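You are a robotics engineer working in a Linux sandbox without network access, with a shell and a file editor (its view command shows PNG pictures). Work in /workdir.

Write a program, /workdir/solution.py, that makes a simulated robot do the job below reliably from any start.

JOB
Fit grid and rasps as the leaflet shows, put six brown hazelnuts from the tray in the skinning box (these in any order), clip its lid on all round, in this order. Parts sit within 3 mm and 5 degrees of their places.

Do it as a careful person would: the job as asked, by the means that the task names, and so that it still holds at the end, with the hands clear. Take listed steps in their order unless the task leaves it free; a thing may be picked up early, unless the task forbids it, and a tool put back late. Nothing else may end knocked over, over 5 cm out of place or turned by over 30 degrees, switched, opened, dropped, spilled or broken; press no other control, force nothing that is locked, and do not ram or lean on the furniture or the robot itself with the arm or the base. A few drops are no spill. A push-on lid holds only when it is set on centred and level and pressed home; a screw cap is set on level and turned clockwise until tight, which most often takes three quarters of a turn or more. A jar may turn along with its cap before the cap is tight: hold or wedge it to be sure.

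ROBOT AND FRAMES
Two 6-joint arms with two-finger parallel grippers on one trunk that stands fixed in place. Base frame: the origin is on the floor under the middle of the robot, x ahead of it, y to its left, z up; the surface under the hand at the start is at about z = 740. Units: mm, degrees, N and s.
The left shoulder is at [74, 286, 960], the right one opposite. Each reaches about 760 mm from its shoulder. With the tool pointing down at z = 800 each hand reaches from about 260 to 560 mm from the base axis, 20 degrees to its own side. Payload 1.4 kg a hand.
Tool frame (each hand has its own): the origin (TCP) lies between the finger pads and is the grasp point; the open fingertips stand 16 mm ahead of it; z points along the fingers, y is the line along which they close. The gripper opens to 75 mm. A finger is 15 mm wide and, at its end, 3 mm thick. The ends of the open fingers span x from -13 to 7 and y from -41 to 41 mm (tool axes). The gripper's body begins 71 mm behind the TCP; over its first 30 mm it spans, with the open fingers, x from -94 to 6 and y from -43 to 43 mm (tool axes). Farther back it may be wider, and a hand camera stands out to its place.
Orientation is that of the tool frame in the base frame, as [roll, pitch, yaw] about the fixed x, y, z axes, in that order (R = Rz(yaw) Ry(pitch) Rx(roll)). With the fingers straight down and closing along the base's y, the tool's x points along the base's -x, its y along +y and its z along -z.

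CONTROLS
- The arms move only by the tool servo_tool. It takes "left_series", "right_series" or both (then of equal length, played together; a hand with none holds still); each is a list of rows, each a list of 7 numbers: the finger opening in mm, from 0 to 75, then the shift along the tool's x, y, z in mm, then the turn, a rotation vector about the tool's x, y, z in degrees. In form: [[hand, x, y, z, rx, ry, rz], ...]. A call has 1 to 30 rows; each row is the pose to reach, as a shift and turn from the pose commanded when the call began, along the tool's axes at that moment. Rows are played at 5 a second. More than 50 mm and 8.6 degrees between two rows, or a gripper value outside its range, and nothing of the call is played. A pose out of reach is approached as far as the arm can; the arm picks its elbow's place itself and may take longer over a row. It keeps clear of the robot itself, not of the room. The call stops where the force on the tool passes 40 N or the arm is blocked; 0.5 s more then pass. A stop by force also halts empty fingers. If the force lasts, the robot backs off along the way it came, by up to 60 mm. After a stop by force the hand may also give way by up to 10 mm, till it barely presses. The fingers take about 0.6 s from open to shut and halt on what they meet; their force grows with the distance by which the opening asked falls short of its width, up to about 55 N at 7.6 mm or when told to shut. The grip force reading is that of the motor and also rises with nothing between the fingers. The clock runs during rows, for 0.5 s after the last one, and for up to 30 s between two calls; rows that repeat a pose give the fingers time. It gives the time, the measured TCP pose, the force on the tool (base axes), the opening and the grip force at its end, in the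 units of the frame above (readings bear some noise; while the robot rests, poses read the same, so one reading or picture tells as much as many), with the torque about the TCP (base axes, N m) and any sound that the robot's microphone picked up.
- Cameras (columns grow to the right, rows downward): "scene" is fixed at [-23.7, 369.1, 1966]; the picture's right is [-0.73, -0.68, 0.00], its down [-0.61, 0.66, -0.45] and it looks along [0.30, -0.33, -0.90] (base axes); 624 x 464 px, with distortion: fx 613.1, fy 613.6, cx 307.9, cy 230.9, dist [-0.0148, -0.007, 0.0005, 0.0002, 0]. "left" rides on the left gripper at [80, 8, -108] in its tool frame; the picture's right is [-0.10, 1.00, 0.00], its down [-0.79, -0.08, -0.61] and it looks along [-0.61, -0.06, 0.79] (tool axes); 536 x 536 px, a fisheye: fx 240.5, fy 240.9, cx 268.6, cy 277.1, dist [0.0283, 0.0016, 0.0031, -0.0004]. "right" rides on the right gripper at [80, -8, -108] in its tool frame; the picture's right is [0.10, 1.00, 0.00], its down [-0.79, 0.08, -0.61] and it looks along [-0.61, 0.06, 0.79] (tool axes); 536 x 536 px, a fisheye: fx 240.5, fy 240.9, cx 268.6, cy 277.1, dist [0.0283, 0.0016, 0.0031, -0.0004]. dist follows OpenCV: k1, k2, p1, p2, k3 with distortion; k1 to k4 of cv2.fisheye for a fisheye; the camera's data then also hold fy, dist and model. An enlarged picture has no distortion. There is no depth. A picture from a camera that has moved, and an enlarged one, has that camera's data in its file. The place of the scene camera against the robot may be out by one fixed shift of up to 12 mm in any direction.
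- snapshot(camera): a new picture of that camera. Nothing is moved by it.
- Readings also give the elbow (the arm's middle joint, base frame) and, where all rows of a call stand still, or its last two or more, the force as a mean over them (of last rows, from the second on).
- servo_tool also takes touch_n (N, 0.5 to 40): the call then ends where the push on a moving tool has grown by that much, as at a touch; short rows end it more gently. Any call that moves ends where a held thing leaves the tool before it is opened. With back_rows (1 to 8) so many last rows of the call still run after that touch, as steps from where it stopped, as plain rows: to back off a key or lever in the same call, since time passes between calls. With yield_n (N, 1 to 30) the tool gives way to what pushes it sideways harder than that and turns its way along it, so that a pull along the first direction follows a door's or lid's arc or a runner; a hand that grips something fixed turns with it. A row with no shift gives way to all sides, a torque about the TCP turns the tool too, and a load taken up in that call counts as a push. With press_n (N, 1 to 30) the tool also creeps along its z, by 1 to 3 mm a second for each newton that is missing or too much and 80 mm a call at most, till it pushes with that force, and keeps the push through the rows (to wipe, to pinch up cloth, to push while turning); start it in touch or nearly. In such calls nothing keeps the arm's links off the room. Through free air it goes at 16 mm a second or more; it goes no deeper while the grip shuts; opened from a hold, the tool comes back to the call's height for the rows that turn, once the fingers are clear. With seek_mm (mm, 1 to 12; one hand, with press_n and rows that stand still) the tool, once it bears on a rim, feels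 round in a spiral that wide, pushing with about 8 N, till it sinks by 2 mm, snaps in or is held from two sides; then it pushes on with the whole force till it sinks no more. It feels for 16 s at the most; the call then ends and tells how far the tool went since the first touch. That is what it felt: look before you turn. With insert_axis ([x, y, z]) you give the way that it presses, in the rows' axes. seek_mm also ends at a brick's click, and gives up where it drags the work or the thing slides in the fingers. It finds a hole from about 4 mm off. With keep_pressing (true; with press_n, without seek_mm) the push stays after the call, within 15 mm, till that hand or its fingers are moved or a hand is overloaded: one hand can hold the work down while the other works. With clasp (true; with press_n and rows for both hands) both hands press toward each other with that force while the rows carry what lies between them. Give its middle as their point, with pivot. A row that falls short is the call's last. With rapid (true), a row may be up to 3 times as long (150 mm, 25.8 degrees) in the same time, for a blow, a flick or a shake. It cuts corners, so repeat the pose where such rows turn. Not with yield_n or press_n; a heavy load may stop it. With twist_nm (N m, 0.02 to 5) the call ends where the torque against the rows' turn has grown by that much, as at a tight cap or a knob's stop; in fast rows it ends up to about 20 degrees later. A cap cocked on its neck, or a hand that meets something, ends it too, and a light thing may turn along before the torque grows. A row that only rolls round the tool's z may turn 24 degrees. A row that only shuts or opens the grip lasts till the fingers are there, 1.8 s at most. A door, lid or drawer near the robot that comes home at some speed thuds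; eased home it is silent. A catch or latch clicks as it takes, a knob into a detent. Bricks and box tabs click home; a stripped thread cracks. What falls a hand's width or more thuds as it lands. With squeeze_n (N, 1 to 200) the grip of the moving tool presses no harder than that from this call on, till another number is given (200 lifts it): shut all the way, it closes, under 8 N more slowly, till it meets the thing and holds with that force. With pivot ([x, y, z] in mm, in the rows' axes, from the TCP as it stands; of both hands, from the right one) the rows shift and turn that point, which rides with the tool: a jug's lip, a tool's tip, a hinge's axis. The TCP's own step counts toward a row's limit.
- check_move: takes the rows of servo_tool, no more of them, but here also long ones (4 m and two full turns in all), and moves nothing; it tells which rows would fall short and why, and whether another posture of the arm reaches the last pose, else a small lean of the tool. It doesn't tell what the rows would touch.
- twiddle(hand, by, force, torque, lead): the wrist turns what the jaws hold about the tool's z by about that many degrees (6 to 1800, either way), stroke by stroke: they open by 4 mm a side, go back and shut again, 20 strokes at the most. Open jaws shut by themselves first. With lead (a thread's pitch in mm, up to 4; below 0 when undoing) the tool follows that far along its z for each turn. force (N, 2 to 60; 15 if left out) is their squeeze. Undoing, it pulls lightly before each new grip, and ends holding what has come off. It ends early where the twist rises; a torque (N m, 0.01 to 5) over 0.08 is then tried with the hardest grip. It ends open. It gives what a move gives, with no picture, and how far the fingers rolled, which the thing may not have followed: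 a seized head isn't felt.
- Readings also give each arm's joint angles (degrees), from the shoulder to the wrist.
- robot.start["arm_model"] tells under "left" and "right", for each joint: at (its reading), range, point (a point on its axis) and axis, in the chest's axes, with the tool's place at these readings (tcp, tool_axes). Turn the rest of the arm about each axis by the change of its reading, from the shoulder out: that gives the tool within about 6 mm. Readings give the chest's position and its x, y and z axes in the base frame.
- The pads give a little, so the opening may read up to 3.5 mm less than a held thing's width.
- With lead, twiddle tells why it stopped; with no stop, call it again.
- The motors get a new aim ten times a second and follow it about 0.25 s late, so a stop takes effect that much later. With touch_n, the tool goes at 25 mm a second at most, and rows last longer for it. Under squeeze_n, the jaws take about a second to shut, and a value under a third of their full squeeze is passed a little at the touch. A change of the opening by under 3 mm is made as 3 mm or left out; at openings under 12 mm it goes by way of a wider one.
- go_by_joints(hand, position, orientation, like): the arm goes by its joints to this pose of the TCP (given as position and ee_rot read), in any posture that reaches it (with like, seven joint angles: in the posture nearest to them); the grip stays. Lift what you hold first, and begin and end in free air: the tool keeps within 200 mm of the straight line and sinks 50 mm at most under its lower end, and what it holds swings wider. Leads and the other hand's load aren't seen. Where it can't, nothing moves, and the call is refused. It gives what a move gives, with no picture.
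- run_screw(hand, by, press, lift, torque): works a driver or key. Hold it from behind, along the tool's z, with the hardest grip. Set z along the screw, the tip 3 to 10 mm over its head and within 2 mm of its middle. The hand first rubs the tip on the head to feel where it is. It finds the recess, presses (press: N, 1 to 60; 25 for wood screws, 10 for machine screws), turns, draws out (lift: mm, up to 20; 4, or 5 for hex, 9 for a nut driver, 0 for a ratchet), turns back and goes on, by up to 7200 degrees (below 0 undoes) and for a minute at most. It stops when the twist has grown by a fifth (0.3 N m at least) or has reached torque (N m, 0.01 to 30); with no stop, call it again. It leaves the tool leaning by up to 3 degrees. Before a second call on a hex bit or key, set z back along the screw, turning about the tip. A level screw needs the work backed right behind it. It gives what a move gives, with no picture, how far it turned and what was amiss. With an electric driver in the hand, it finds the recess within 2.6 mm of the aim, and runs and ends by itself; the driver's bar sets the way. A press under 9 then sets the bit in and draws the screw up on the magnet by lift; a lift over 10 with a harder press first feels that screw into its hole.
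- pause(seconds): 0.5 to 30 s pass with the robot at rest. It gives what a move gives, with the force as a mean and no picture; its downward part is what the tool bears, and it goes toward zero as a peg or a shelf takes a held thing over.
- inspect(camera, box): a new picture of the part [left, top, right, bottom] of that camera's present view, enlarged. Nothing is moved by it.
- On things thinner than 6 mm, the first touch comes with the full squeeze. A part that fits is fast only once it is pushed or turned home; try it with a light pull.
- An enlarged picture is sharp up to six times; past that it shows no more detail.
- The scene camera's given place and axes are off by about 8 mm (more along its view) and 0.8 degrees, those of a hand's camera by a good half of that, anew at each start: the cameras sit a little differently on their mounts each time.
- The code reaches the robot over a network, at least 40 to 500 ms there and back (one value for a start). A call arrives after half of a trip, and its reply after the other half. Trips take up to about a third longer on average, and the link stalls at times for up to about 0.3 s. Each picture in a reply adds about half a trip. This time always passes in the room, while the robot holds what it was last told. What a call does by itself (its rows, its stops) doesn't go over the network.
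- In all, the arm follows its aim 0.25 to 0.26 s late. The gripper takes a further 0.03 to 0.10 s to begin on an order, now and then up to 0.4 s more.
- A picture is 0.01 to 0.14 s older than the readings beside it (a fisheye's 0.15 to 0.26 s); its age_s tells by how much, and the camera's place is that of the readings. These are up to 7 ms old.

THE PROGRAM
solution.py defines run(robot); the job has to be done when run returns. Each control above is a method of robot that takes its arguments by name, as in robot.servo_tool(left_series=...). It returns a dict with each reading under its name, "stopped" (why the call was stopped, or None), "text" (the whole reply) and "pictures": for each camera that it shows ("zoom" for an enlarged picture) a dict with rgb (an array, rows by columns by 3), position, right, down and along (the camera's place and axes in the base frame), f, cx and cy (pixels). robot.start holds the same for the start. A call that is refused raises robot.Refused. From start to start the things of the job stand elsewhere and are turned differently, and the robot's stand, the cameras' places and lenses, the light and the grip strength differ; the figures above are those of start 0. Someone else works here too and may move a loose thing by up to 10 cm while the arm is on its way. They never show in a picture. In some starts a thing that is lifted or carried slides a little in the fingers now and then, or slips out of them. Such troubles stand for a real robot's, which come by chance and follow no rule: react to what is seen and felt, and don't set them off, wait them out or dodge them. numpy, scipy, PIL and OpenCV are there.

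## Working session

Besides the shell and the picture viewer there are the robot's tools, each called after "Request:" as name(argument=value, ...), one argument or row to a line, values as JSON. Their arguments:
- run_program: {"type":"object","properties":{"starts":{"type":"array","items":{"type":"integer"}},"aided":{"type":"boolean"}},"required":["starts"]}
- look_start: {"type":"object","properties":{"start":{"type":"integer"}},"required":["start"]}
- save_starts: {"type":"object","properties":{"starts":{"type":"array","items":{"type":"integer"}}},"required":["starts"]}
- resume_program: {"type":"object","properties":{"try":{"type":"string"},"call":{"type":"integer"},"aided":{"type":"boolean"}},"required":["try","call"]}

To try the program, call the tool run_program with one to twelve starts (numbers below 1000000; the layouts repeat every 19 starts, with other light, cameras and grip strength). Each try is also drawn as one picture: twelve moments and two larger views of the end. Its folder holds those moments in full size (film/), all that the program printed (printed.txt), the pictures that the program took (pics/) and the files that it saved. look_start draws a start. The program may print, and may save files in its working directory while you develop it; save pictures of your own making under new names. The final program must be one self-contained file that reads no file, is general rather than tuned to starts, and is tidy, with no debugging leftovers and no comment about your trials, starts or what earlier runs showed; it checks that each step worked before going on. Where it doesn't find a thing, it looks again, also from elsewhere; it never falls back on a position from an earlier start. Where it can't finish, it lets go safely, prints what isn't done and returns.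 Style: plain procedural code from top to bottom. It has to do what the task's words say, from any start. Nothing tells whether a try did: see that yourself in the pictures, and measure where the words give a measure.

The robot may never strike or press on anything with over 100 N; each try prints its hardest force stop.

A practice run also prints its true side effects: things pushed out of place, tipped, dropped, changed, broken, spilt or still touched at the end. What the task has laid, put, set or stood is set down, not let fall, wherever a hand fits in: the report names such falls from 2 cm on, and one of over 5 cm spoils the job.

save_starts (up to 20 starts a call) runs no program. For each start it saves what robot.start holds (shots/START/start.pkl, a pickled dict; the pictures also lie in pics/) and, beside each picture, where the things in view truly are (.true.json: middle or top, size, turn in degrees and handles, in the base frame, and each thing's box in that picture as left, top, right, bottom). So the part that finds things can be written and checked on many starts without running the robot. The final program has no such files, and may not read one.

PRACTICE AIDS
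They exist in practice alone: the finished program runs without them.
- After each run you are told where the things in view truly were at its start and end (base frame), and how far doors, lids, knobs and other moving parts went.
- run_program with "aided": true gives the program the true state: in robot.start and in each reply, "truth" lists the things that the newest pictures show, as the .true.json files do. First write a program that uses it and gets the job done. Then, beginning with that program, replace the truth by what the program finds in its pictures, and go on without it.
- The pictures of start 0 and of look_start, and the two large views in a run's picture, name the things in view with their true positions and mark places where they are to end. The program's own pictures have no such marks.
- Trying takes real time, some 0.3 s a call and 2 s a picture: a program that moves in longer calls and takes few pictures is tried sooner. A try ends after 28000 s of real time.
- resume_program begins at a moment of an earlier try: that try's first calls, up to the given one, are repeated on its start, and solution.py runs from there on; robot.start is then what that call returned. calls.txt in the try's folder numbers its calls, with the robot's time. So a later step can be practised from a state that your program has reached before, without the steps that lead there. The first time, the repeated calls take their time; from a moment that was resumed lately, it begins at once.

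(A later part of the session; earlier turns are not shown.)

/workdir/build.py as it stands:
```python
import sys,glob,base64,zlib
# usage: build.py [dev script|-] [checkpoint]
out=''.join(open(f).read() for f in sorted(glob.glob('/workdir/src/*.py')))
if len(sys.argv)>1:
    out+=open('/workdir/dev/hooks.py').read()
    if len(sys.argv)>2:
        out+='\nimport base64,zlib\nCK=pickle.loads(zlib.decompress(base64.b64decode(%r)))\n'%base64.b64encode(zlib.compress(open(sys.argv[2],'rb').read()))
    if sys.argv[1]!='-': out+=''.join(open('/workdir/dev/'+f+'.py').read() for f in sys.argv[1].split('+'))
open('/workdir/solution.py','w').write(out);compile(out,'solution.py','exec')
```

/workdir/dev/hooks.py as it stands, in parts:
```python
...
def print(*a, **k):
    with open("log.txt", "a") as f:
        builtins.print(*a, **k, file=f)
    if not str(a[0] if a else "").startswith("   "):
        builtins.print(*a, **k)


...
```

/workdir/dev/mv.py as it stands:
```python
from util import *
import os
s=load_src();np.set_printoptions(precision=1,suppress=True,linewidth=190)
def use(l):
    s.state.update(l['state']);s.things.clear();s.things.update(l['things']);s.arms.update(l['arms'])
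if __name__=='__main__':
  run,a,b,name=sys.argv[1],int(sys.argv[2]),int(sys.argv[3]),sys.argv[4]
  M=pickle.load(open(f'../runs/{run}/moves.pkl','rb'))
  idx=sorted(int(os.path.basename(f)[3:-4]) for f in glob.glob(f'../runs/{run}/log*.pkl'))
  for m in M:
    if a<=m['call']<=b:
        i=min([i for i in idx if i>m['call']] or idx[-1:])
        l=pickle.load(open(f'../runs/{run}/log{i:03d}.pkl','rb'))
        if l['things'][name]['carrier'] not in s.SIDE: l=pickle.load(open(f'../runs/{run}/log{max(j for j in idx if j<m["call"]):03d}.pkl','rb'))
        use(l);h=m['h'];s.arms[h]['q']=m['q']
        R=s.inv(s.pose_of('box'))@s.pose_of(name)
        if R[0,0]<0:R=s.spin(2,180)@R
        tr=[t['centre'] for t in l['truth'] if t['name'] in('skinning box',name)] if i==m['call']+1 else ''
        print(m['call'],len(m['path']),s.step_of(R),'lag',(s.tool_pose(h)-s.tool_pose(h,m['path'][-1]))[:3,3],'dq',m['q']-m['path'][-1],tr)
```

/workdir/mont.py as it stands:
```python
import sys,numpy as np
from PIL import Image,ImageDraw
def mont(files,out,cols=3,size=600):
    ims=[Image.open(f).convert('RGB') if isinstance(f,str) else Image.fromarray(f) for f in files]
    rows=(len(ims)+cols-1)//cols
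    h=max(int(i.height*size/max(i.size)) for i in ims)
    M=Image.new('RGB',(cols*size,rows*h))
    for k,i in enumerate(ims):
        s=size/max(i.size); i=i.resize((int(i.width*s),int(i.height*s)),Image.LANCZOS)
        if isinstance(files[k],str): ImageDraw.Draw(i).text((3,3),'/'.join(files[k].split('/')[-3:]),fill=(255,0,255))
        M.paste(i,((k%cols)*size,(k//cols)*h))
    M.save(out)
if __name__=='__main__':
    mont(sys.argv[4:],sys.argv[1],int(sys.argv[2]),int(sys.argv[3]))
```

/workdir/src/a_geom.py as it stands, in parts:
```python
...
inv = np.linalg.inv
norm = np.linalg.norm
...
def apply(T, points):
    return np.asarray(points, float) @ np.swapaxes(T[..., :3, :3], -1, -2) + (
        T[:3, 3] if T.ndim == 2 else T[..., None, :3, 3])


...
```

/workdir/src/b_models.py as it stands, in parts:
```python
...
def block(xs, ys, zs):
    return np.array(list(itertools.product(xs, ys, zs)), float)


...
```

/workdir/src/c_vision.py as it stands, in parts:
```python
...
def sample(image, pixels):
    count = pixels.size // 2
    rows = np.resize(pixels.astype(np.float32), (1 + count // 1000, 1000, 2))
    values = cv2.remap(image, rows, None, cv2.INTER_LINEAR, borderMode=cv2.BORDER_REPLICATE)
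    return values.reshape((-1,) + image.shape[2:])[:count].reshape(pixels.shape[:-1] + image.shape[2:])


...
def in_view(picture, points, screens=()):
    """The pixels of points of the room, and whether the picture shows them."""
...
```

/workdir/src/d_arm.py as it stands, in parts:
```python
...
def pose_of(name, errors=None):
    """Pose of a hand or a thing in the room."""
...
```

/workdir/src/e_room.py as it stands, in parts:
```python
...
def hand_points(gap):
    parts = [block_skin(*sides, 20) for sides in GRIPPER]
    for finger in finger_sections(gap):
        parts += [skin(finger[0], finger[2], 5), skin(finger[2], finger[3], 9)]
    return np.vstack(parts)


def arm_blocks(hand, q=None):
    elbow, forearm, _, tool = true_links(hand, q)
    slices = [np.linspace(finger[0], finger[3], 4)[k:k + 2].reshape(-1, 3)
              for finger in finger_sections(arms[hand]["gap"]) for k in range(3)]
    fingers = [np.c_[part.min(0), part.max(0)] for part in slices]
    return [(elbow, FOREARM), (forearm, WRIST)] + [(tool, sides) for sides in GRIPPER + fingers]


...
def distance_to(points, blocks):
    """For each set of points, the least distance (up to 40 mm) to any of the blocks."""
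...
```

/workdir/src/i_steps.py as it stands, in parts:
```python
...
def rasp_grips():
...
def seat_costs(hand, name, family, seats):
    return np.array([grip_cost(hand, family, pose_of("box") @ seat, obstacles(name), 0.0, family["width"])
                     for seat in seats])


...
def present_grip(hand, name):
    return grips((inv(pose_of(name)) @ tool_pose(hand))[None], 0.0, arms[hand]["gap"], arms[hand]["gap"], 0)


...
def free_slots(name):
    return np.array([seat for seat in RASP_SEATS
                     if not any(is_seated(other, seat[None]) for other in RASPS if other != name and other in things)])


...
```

View /workdir/v/a.png

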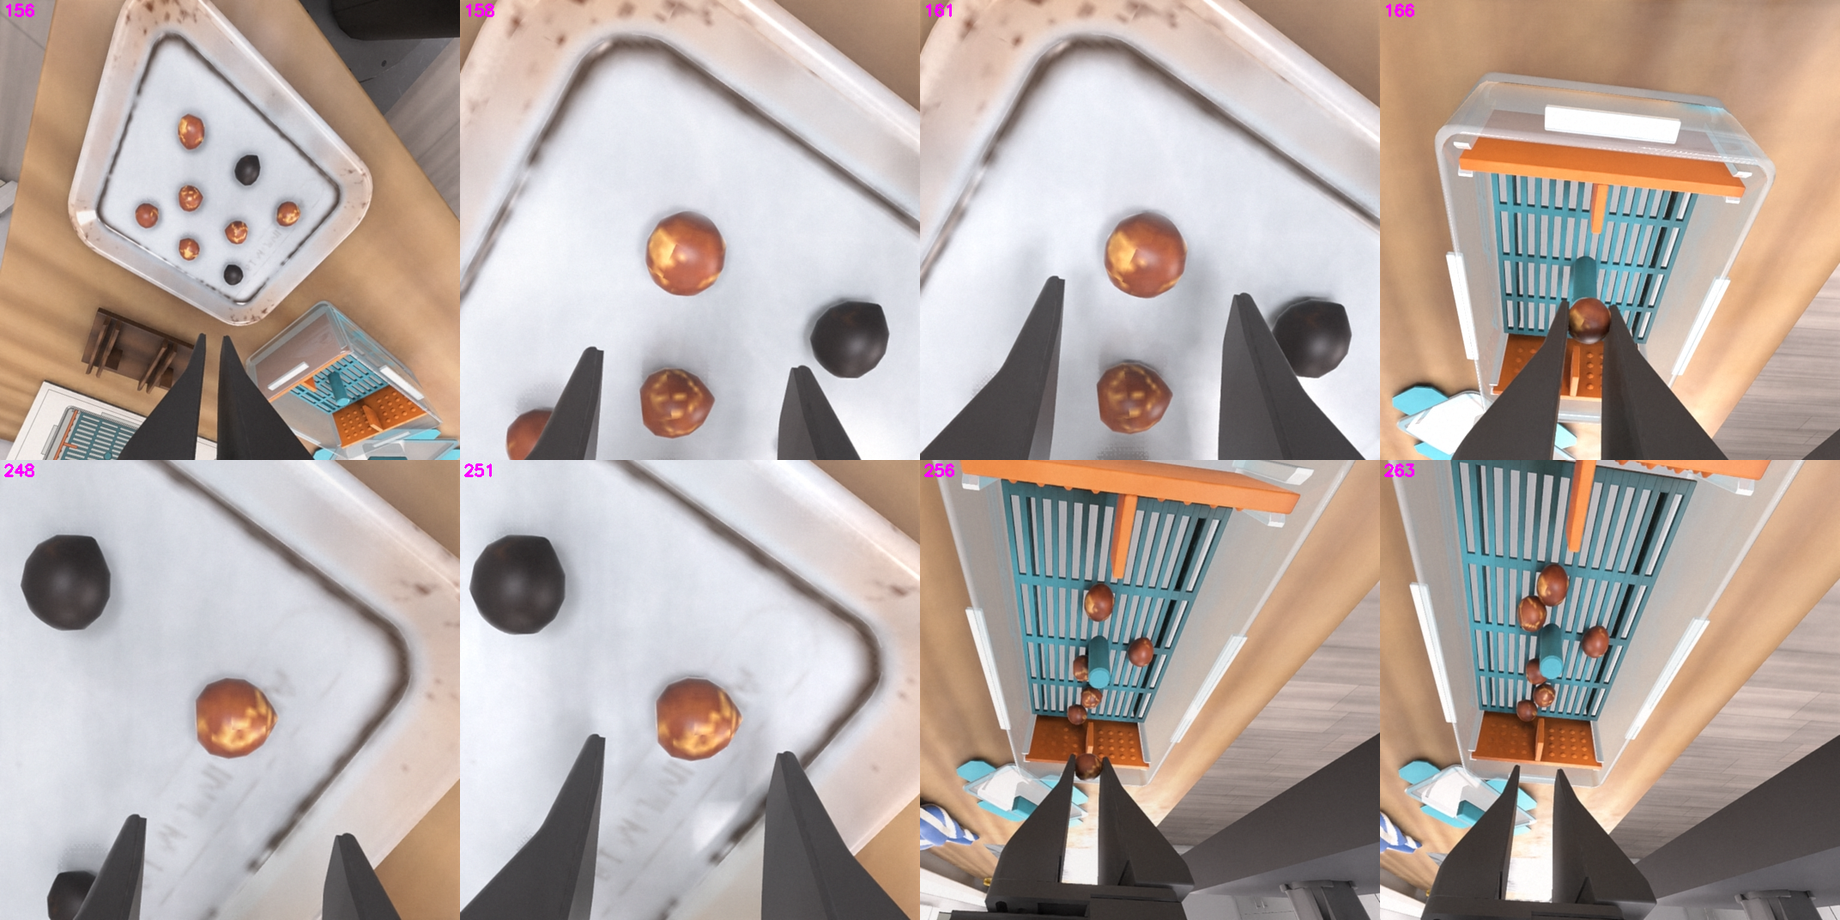

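```bash
cd /workdir && sed -i 's/^    mont(sys.argv\[4:\]/    import os\n    mont([f for f in sys.argv[4:] if os.path.exists(f)]/' mont.py && rm v/*; python3 mont.py v/a.png 4 440 runs/015_start7/o{095,097,107}.jpg runs/015_start7/s*end.jpg runs/015_start9/o{129,135,138,146}.jpg
```

```text
(no output)
```

View /workdir/v/a.png

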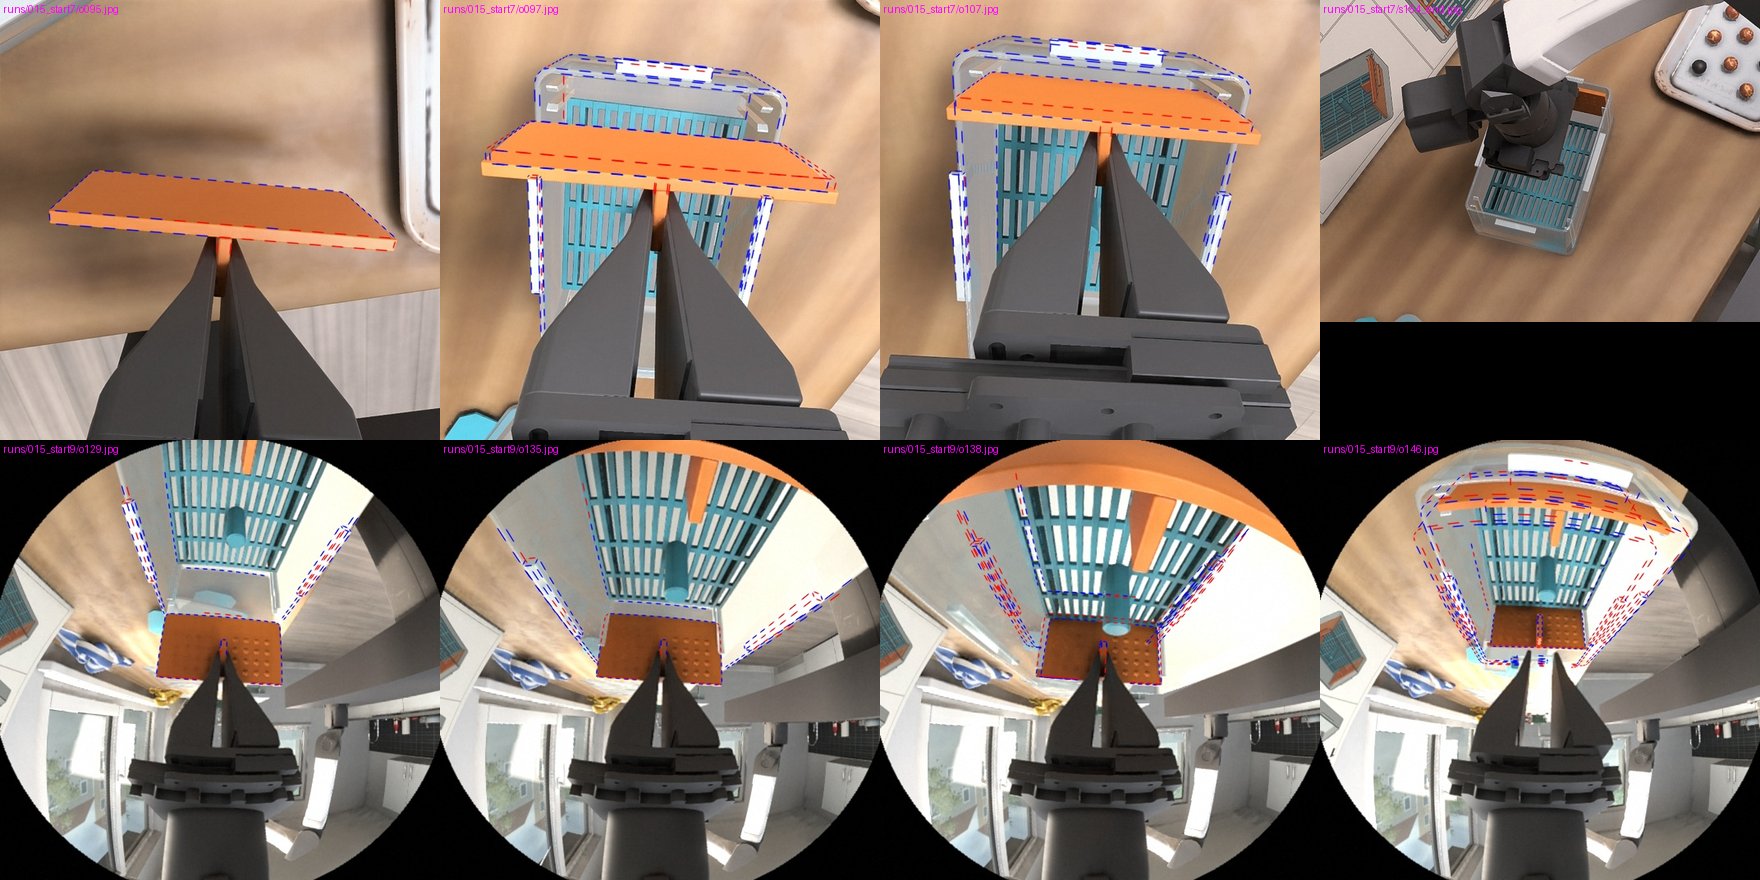

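```bash
cd /workdir/dev; python3 - <<'E'
from mv import *
np.set_printoptions(precision=2)
for run in('015_start7','015_start9','015_start1','014_start16'):
  rows=[]
  for f in sorted(glob.glob(f'../runs/{run}/log*.pkl')):
    l=pickle.load(open(f,'rb'));use(l);p=l['pic']
    if run=='015_start7' and l['calls']>95:break
    for n in s.RASPS:
        if n in s.things and l['calls']>50:
            T=s.pose_of(n);u,ok=s.in_view(p,s.apply(T,s.block((0,),np.arange(-45,46,3),(56,))))
            if ok.mean()>.6 and s.norm(u[0]-u[-1])>200:
                C=p['rgb'].reshape(-1,3)+4.;C=C[(C[:,2]/C[:,0]<.75)&(C[:,2]/C[:,0]>.45)]
                rows.append(np.r_[l['calls'],np.median(s.sample(p['rgb'],u[ok]),0),np.median(C,0)-4])
  print(run,*[r.astype(int) for r in rows[::max(1,len(rows)//6)]])
l=pickle.load(open('../runs/015_start1/log125.pkl','rb'));use(l)
name='second rasp';held=s.present_grip('right',name)['poses'][0];print(held)
seats=s.free_slots(name)
for fam in s.rasp_grips()[:2]:
    c=s.seat_costs('left',name,fam,seats).min(0)
    B=[(s.inv(s.pose_of(name))@T,sd) for T,sd in s.arm_blocks('right')[2:]]
    d=s.distance_to(s.apply(fam['poses'],s.hand_points(fam['opening'])),B)
    print(np.isfinite(c).sum(),np.sort(d[np.isfinite(c)])[::-1][:12],np.sort(d)[::-1][:12])
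E
```

```text
015_start7 [ 89 255 184 127 192 156 123] [ 91 244 159 106 175 141 112] [ 95 245 164 111 174 141 111]
015_start9 [ 89 245 160  89 154 124  95] [ 91 246 154  80 151 121  92] [ 95 254 162  84 164 132 101] [ 99 255 160  85 200 167 131] [103 237 143  73 179 149 116] [107 238 144  77 178 148 116] [116 195 101  42 106  81  65] [122 175  91  49 162 130  97] [146 104 170 182 208 173 136]
015_start1 [ 91 130  97  79 169 136 102] [ 93 252 154  74 154 124  93] [ 99 253 156  77 158 129  96] [103 247 143  60 193 159 120] [107 253 145  63 200 164 124] [111 248 142  60 192 158 119] [119 254 160  79 170 135  99] [125 254 157  69 182 145 105]
014_start16 [ 96 240 155  91 163 127 100] [103 254 165  89 186 147 114] [107 239 139  72 185 148 117] [117 249 145  75 192 153 122] [166 255 174 100 196 156 125] [199 254 173 102 226 178 142] [219 255 208 158 211 168 131] [239 247 157  92 204 161 128] [256 242 156  92 199 157 124]
[[  0.     1.     0.    -0.59]
 [  0.98  -0.    -0.17 -15.41]
 [ -0.17   0.    -0.98  59.63]
 [  0.     0.     0.     1.  ]]
13 [-16.62 -20.18 -25.74 -25.77 -25.96 -27.88 -29.43 -29.44 -29.91 -30.53 -30.65 -31.01] [-11.04 -12.11 -12.19 -12.42 -12.62 -13.28 -13.67 -14.2  -15.33 -15.47 -15.7  -16.62]
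5 [-23.82 -28.34 -28.43 -29.6  -29.87] [-2.65 -2.74 -2.78 -3.13 -3.25 -3.27 -3.28 -3.37 -3.42 -3.61 -3.64 -4.12]
```

```bash
cd /workdir; wc -l src/*.py dev/*.py build.py; cat src/a_geom.py src/b_models.py
```

```text
    86 src/a_geom.py
    99 src/b_models.py
   193 src/c_vision.py
   164 src/d_arm.py
   104 src/e_room.py
   126 src/f_move.py
   123 src/g_look.py
    14 src/h_find.py
   434 src/i_steps.py
    95 dev/base.py
    20 dev/e1.py
    29 dev/e2.py
    26 dev/e3.py
    51 dev/fake.py
    61 dev/fing.py
    18 dev/fr.py
    19 dev/fr2.py
   149 dev/hooks.py
    19 dev/k.py
     7 dev/k2.py
    12 dev/lay.py
    14 dev/leaf.py
    19 dev/mv.py
    55 dev/shape.py
    33 dev/t1.py
    29 dev/t2.py
    56 dev/t3.py
    47 dev/t4.py
    14 dev/tn.py
    33 dev/tomo.py
    45 dev/util.py
   121 dev/x1.py
    51 dev/x2.py
    83 dev/x3.py
     9 build.py
  2458 total
import itertools

import cv2
import numpy as np
from scipy.spatial import ConvexHull
from scipy.spatial.transform import Rotation

TABLE = 740.0
SIDE = {"left": 1.0, "right": -1.0}
OTHER = {"left": "right", "right": "left"}
DOWN = np.diag([-1.0, 1.0, -1.0, 1.0])
UP = np.array([0.0, 0.0, 1.0])
X, Y, Z = 0, 1, 2
inv = np.linalg.inv
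norm = np.linalg.norm

state = {}   # the robot, and the estimate of all errors with its covariance
arms = {}    # for each hand: its readings, its command and its camera
things = {}  # for each thing: its pose and what carries it


# ------------------------------------------------------------------ poses (mm and degrees)

def shift(x=0.0, y=0.0, z=0.0):
    place = np.stack(np.broadcast_arrays(x, y, z), -1)
    T = np.tile(np.eye(4), place.shape[:-1] + (1, 1))
    T[..., :3, 3] = place
    return T


def spin(axis, angle):
    T = np.tile(np.eye(4), np.shape(angle) + (1, 1))
    i, j = (axis + 1) % 3, (axis + 2) % 3
    T[..., i, i] = T[..., j, j] = cos(angle)
    T[..., j, i], T[..., i, j] = sin(angle), -sin(angle)
    return T


def step_pose(step):
    """Pose of six numbers: a shift and a rotation vector."""
    step = np.array(step, float)
    T = shift(*step.T[:3])
    T[..., :3, :3] = Rotation.from_rotvec(step[..., 3:], degrees=True).as_matrix()
    return T


def step_of(T):
    return np.concatenate([T[..., :3, 3], Rotation.from_matrix(T[..., :3, :3]).as_rotvec(degrees=True)], -1)


def apply(T, points):
    return np.asarray(points, float) @ np.swapaxes(T[..., :3, :3], -1, -2) + (
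        T[:3, 3] if T.ndim == 2 else T[..., None, :3, 3])


def sin(angle):
    return np.sin(np.radians(angle))


def cos(angle):
    return np.cos(np.radians(angle))


def angle_of(x, y):
    return np.degrees(np.arctan2(y, x))


def yaw_of(T):
    return angle_of(T[..., 1, 1], -T[..., 0, 1])


def tilt_of(T):
    return np.degrees(np.arccos(np.clip(T[..., 2, 2], -1, 1)))


def wrap(angle, period=360.0):
    return (angle + period / 2) % period - period / 2


def unit(v):
    return v / (norm(v, axis=-1, keepdims=True) + 1e-12)


def combinations(*values):
    """All combinations of the values, one flat array for each argument."""
    return [a.ravel() for a in np.meshgrid(*values, indexing="ij")]

# ------------------------------------------------------------------ shapes of the parts (mm)

def block(xs, ys, zs):
    return np.array(list(itertools.product(xs, ys, zs)), float)


def ring(a, b, radius, z, n=4):
    """Corners of a rectangle with half sides a and b and rounded corners, at height z."""
    return np.array([(sx * (a - radius + radius * np.cos(t)), sy * (b - radius + radius * np.sin(t)), z)
                     for sx in (1, -1) for sy in (1, -1) for t in np.linspace(0, np.pi / 2, n + 1)])


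def faces_of(corners):
    return np.unique(ConvexHull(corners).equations.round(6), axis=0)


def make_model(colour, solids, lines=(), piece=10.0):
    """A shape made of convex solids, its edges cut into short pieces. Lines are edges seen through it."""
    rows = []
    edges = [(np.array(a, float), np.array(b, float), UP * 0, UP * 0) for a, b in lines]
    for corners in solids:
        hull = ConvexHull(corners)
        for i, k in itertools.product(range(len(hull.simplices)), range(3)):
            j = hull.neighbors[i, k]
            if j > i and hull.equations[i, :3] @ hull.equations[j, :3] < 0.9999:
                a, b = corners[np.delete(hull.simplices[i], k)]
                edges.append((a, b, hull.equations[i, :3], hull.equations[j, :3]))
    for a, b, first, second in edges:
        n = max(1, round(norm(b - a) / piece))
        if norm(b - a) > 3:
            rows += [(a + (b - a) * (k + 0.5) / n, (b - a) / (2 * n), first, second) for k in range(n)]
    middle, half, first, second = np.array(rows).transpose(1, 0, 2)
    return dict(colour=colour, middle=middle, half=half, first=first, second=second, clear=bool(lines),
                solids=solids, faces=[faces_of(s) for s in solids], corners=np.vstack(solids))


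def grid_model():
    bars = [block((-63, 63), (y - 1.5, y + 1.5), (10.5, 11.1)) for y in range(-49, 50, 7)]
    ties = [block((x - 2, x + 2), (-50.5, 50.5), (10.5, 11.1)) for x in (-61, -30.5, 0, 30.5, 61)]
    post = np.vstack([ring(6.6, 6.6, 6.6, 11.1, 3), ring(6.6, 6.6, 6.6, 46.8, 3), ring(5.6, 5.6, 5.6, 47.8, 3)])
    model = make_model("teal", bars + ties + [post], piece=14.0)
    return dict(model, rough=make_model("teal", [block((-63, 63), (-50.5, 50.5), (8, 11)), post]))


def rasp_model():
    plate = np.vstack([block((-2, 2), (-51, 51), (2.5, 56)), block((-2, 2), (-48.5, 48.5), (0,))])
    return make_model("orange", [plate, block((2, 22), (-2, 2), (30, 56))], piece=7.0)


def flap_corners(half_width):
    """A clip's outer face in its hinge's frame: x points away from the hinge, y along it."""
    return np.vstack([block((-2.5, 17.1), (-half_width, half_width), (0.6, 1)),
                      block((26.2,), (12 - half_width, half_width - 12), (0.6, 1))])


HINGES = [(spin(Z, 90 * k) @ shift((92.5, 62.5)[k % 2], 0, 6), (28, 45)[k % 2]) for k in range(4)]


def lid_model(angles=(0, 0, 0, 0)):
    flaps = [apply(hinge @ spin(Y, angle), flap_corners(half)) for (hinge, half), angle in zip(HINGES, angles)]
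    handle = np.vstack([ring(30, 7, 3, 10.2, 2), ring(30, 7, 3, 31, 2), ring(29.1, 6.1, 2.1, 33.1, 2),
                        ring(27, 4, 0.3, 34, 2)])
    return make_model("teal", flaps + [handle])


def mirrored(lines):
    return [(np.multiply(a, m), np.multiply(b, m)) for a, b in lines
            for m in ((1, 1, 1), (-1, 1, 1), (1, -1, 1), (-1, -1, 1))]


def box_model():
    lines = []
    for inset, z in ((2.0, 69.2), (1.7, 4.5)):
        lines += [((0, 55 - inset, z), (76, 55 - inset, z)), ((85 - inset, 0, z), (85 - inset, 46, z))]
    body = np.vstack([ring(85, 55, 7, 1.8, 3), ring(85, 55, 7, 69.8, 3)])
    lugs = [block((85 * s, 90.7 * s), (-20.8, 20.8), (60.7, 64.5)) for s in (1, -1)]
    lugs += [block((-33.8, 33.8), (55 * s, 60.7 * s), (60.7, 64.5)) for s in (1, -1)]
    return make_model("milky", [body] + lugs, mirrored(lines))


FINGER = [[(5.5, 0, 16), (5.5, 2.9, 16), (-3.3, 2.9, 16), (-3.3, -0.2, 16)],
          [(6.5, 0, 12.2), (6.5, 3.5, 12.2), (-7, 3.5, 12.2), (-7, -0.15, 12.2)],
          [(6.5, 0.7, -10.7), (6.5, 7.6, -10.7), (-29.5, 7.6, -10.7), (-29.5, 0.7, -10.7)],
          [(6.5, 3, -60), (6.5, 27.8, -60), (-97, 27.8, -60), (-97, 3.5, -60)]]


def finger_sections(gap):
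    """Four cross-sections of each finger, from the tip to the root, in the tool's frame."""
    return [(np.array(FINGER) + (0, gap / 2, 0)) * (1, side, 1) for side in (1, -1)]


def finger_solids(gap):
    return [np.vstack(part) for finger in finger_sections(gap) for part in (finger[:3], finger[2:])]


MODELS = dict(grid=grid_model(), rasp=rasp_model(), lid=lid_model(), box=box_model(),
              nut=dict(corners=block((-25, 25), (-25, 25), (0,))))
```

```bash
cd /workdir; cat src/c_vision.py
```

```text
# ------------------------------------------------------------------ fitting a shape to a picture

def project(picture, points):
    """Pixels of points given in the camera's frame."""
    x, y, z = np.moveaxis(np.asarray(points, float), -1, 0)
    if picture.get("model") == "fisheye":
        radius = np.hypot(x, y) + 1e-9
        angle = np.arctan2(radius, z)
        scale = angle * np.polyval([*picture["dist"][::-1], 1], angle ** 2) / radius
    else:
        scale = 1 / np.maximum(z, 1e-3)
    return np.stack([x * scale * picture["f"] + picture["cx"],
                     y * scale * picture.get("fy", picture["f"]) + picture["cy"]], -1)


def in_picture(picture, pixels, margin=3):
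    height, width = picture["rgb"].shape[:2]
    inside = np.all((pixels > margin) & (pixels < (width - 1 - margin, height - 1 - margin)), axis=-1)
    if picture.get("model") == "fisheye":
        inside &= norm(pixels - (picture["cx"], picture["cy"]), axis=-1) < 0.485 * width - margin
    return inside


def sample(image, pixels):
    count = pixels.size // 2
    rows = np.resize(pixels.astype(np.float32), (1 + count // 1000, 1000, 2))
    values = cv2.remap(image, rows, None, cv2.INTER_LINEAR, borderMode=cv2.BORDER_REPLICATE)
    return values.reshape((-1,) + image.shape[2:])[:count].reshape(pixels.shape[:-1] + image.shape[2:])


def ramp(value, low, high):
    return np.clip((value - low) / (high - low), 0, 1)


def likeness(rgb, colour):
    """How much each pixel has the given colour, from 0 to 1."""
    r, g, b = np.moveaxis(rgb.astype(np.float32) + 4, -1, 0)
    if colour == "teal":
        return ramp(np.minimum(g, b) / r, 1.15, 1.4)
    if colour == "orange":
        return ramp(b / r, 0.46, 0.32) * ramp(g / r, 0.76, 0.66) * ramp(r, 50, 90)
    if colour == "brown":
        return ramp((g + b) / r, 1.7, 1.25)
    if colour == "reddish":
        return ramp(g / r, 0.79, 0.68)
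    if colour == "dark":
        return ramp(np.maximum(r, b), 130, 90) * ramp(abs(r - b), 45, 25)
    return ramp(b / r, 0.45, 1.0)


def blocked(eye, points, solids, reach=1.0):
    """Whether the rays from the eye to the points (times reach) pass through one of the solids."""
    hit = np.zeros(len(points), bool)
    for faces in solids:
        rate = (points - eye) @ faces[:, :3].T
        at = -(faces[:, :3] @ eye + faces[:, 3]) / np.where(rate == 0, 1e-12, rate)
        enter = np.where(rate < 0, at, 0).max(1)
        leave = np.where(rate >= 0, at, reach).min(1)
        hit |= enter < np.minimum(leave, reach)
    return hit


def visible_edges(picture, model, T, screens=(), outline_only=False):
    """The pieces of edge that the camera sees of a model at pose T. Screens are solids in the camera's frame."""
    eye = inv(T)[:3, 3]
    middle, half, first, second = (model[key] for key in ("middle", "half", "first", "second"))
    ray = middle - eye
    facing = [(normal * ray).sum(1) < 0 for normal in (first, second)]
    out = unit(np.cross(half, ray))
    out[(out * (first + second)).sum(1) < 0] *= -1
    outline = facing[0] != facing[1]
    inner = (facing[0] | facing[1]) & (outline | ((first * second).sum(1) < 0.5))
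    for end in (-0.7, 0.7):
        at = middle + end * half
        outline[outline] = ~blocked(eye, (at + 0.8 * out)[outline], model["faces"], 9.0)
        if not outline_only and not model["clear"]:
            inner[inner] = ~blocked(eye, (at + 0.2 * (first + second))[inner], model["faces"])
    keep = outline if outline_only else outline | inner | ~first.any(1)
    keep = keep & in_picture(picture, project(picture, apply(T, middle)), 5)
    for end in (-1, 1):
        keep[keep] = ~blocked(np.zeros(3), apply(T, (middle + end * half)[keep]), screens)
    middle, half, out = middle[keep], half[keep], out[keep]
    pixel = project(picture, apply(T, middle))
    along = (project(picture, apply(T, middle + half)) - project(picture, apply(T, middle - half))) / 2
    across = unit(along[:, ::-1] * (1, -1))
    scale = ((project(picture, apply(T, middle + out)) - pixel) * across).sum(1)
    motion = np.moveaxis(project(picture, apply(T @ step_pose(0.01 * np.eye(6)), middle)) - pixel, 0, -1) * 100
    return dict(pixel=pixel, along=along, across=across * np.sign(scale)[:, None], scale=abs(scale),
                motion=motion, outline=outline[keep], veiled=blocked(np.zeros(3), apply(T, middle), picture["veil"]))


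def edge_candidates(picture, model, edges, reach):
    """For each piece, the offsets (pixels) and strengths of the four best steps in colour across it."""
    offsets = np.arange(-reach - 3, reach + 3.1, 0.5)
    spots = (edges["pixel"][:, None, None] + offsets[:, None, None] * edges["across"][:, None, None]
             + np.linspace(-0.7, 0.7, 9)[:, None] * edges["along"][:, None, None])
    profile = sample(picture["float"], spots).mean(2)
    slope = profile[:, 7:-3] + profile[:, 6:-4] - profile[:, 4:-6] - profile[:, 3:-7]
    strength = norm(slope, axis=2) / 3
    weight = strength / (strength + 4)
    haze = 0.75 * profile.min((1, 2)) * (edges["veiled"] & (not model["clear"]))
    like = likeness(profile - haze[:, None, None], model["colour"])
    inside, outside = like[:, :-10], like[:, 10:]
    if model["clear"]:
        weight *= np.where(edges["outline"][:, None], 0.6 + 0.4 * ramp(inside - outside, 0, 0.1), 0.6)
    else:
        weight *= np.where(edges["outline"][:, None], 0.05 + 0.3 * inside + 0.65 * ramp(inside - outside, 0, 0.6),
                           0.5 * np.minimum(inside, outside))
    before, here, after = strength[:, :-2], strength[:, 1:-1], strength[:, 2:]
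    weight = weight[:, 1:-1] * ((here > before) & (here >= after) & (here > 1.0))
    place = offsets[6:-6] + 0.25 * (after - before) / np.maximum(2 * here - before - after, 1e-6)
    best = np.argsort(-weight, axis=1)[:, :4]
    return np.clip(np.take_along_axis(place, best, 1), -99, 99), np.take_along_axis(weight, best, 1)


def refine(picture, model, T, cover, screens=(), reaches=(4.0, 3.0, 2.0, 1.2, 1.2)):
    """Pulls a pose (model to camera) onto the picture's edges. Gives it, its covariance and the share found."""
    start, prior = T, inv(cover)
    for reach in reaches:
        edges = visible_edges(picture, model, T, screens)
        if len(edges["pixel"]) < 8:
            return dict(T=T, share=0.0, count=0)
        scale = np.median(edges["scale"])
        place, weight = edge_candidates(picture, model, edges, max(2, round(reach * scale)))
        J = np.einsum("nij,ni->nj", edges["motion"], edges["across"])
        step, gone = np.zeros(6), step_of(inv(start) @ T)
        for width in np.geomspace(max(0.6 * reach * scale, 1.0), max(0.25 * reach * scale, 0.8), 6):
            miss = place - (J @ step)[:, None]
            vote = weight * np.exp(-0.5 * (miss / width) ** 2)
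            trust = vote.sum(1) / (vote.sum(1) + 0.15)
            pull = (vote * miss).sum(1) / (vote.sum(1) + 1e-9)
            information = J.T @ (J * trust[:, None]) / width ** 2
            step += np.linalg.solve(information + prior, J.T @ (trust * pull) / width ** 2 - prior @ (gone + step))
        T = T @ step_pose(step)
    found = vote.max(1) > 0.12
    counted = edges["outline"] & (found | ~edges["veiled"]) | model["clear"]
    cover = inv(information + np.eye(6) / 400)
    return dict(T=T, bias=cover @ prior @ (gone + step), cover=cover, count=int(found[counted].sum()),
                share=found[counted].sum() / max(counted.sum(), 12), edges=edges, found=found)


def search(picture, model, T, spread, screens=(), rounds=(12.0, 6.0, 3.0)):
    """Moves a pose within the spread (six columns of steps) till its outline encloses the model's colour."""
    random, model = np.random.default_rng(0), model.get("rough", model)
    like = picture.setdefault(model["colour"], likeness(cv2.blur(picture["rgb"], (3, 3)), model["colour"]))
    mean, cover, score = np.zeros(6), np.eye(6), -1.0
    for blur in rounds:
        here = mean
        edges = visible_edges(picture, model, T @ step_pose(spread @ here), screens, True)
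        if len(edges["pixel"]) < 8:
            return T, -1.0
        size = max(1.0, blur * np.median(edges["scale"]) / 2)
        soft = cv2.GaussianBlur(like, (0, 0), size * 0.8)
        for _ in range(4):
            tries = random.multivariate_normal(mean, cover, 400)
            spots = edges["pixel"] + np.einsum("nij,kj->kni", edges["motion"] @ spread, tries - here)
            gain = sample(soft, spots - size * edges["across"]) - sample(soft, spots + size * edges["across"])
            scores = gain.mean(1) - 0.003 * (tries ** 2).sum(1)
            best = tries[np.argsort(-scores)[:30]]
            mean, cover, score = best.mean(0), 0.7 * np.cov(best.T) + 0.3 * cover, scores.max()
    return T @ step_pose(spread @ mean), score



def in_view(picture, points, screens=()):
    """The pixels of points of the room, and whether the picture shows them."""
    rays = apply(inv(picture["pose"]), points)
    pixels = project(picture, rays)
    shown = in_picture(picture, pixels)
    shown[shown] = ~blocked(np.zeros(3), rays[shown], [*picture["grippers"], *screens])
    return pixels, shown


def find_nuts(pictures, places, colour, least=0.4):
    """Those of the places at which a ball of the colour stands out from what is round it, the clearest first."""
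    scores = np.zeros(len(places))
    turn = np.arange(0, 360, 30)[:, None, None]
    for picture in pictures:
        shown = in_view(picture, places, solids_of(things.keys() & RASPS, picture["pose"], 3))[1]
        rays = apply(inv(picture["pose"]), places[shown])
        across = unit(np.cross(rays, (0, 1, 0)))
        circle = cos(turn) * across + sin(turn) * unit(np.cross(rays, across))
        like = likeness(cv2.blur(picture["rgb"], (3, 3)), colour)
        core, inner, outer = (sample(like, project(picture, rays + radius * circle)) for radius in (3, 6.5, 10.5))
        contrast = 0.5 * (inner - outer).mean(0) + 0.5 * np.quantile(inner - outer, 0.35, axis=0)
        scores[shown] = np.maximum(scores[shown], contrast * ramp((core + inner).mean(0), 0.9, 1.2))
    found = []
    while scores.max() > least:
        near = norm(places - places[scores.argmax()], axis=1)
        found.append(places[(near < 5) & (scores > 0.85 * scores.max())].mean(0))
        scores[near < 13] = 0
    return found
```

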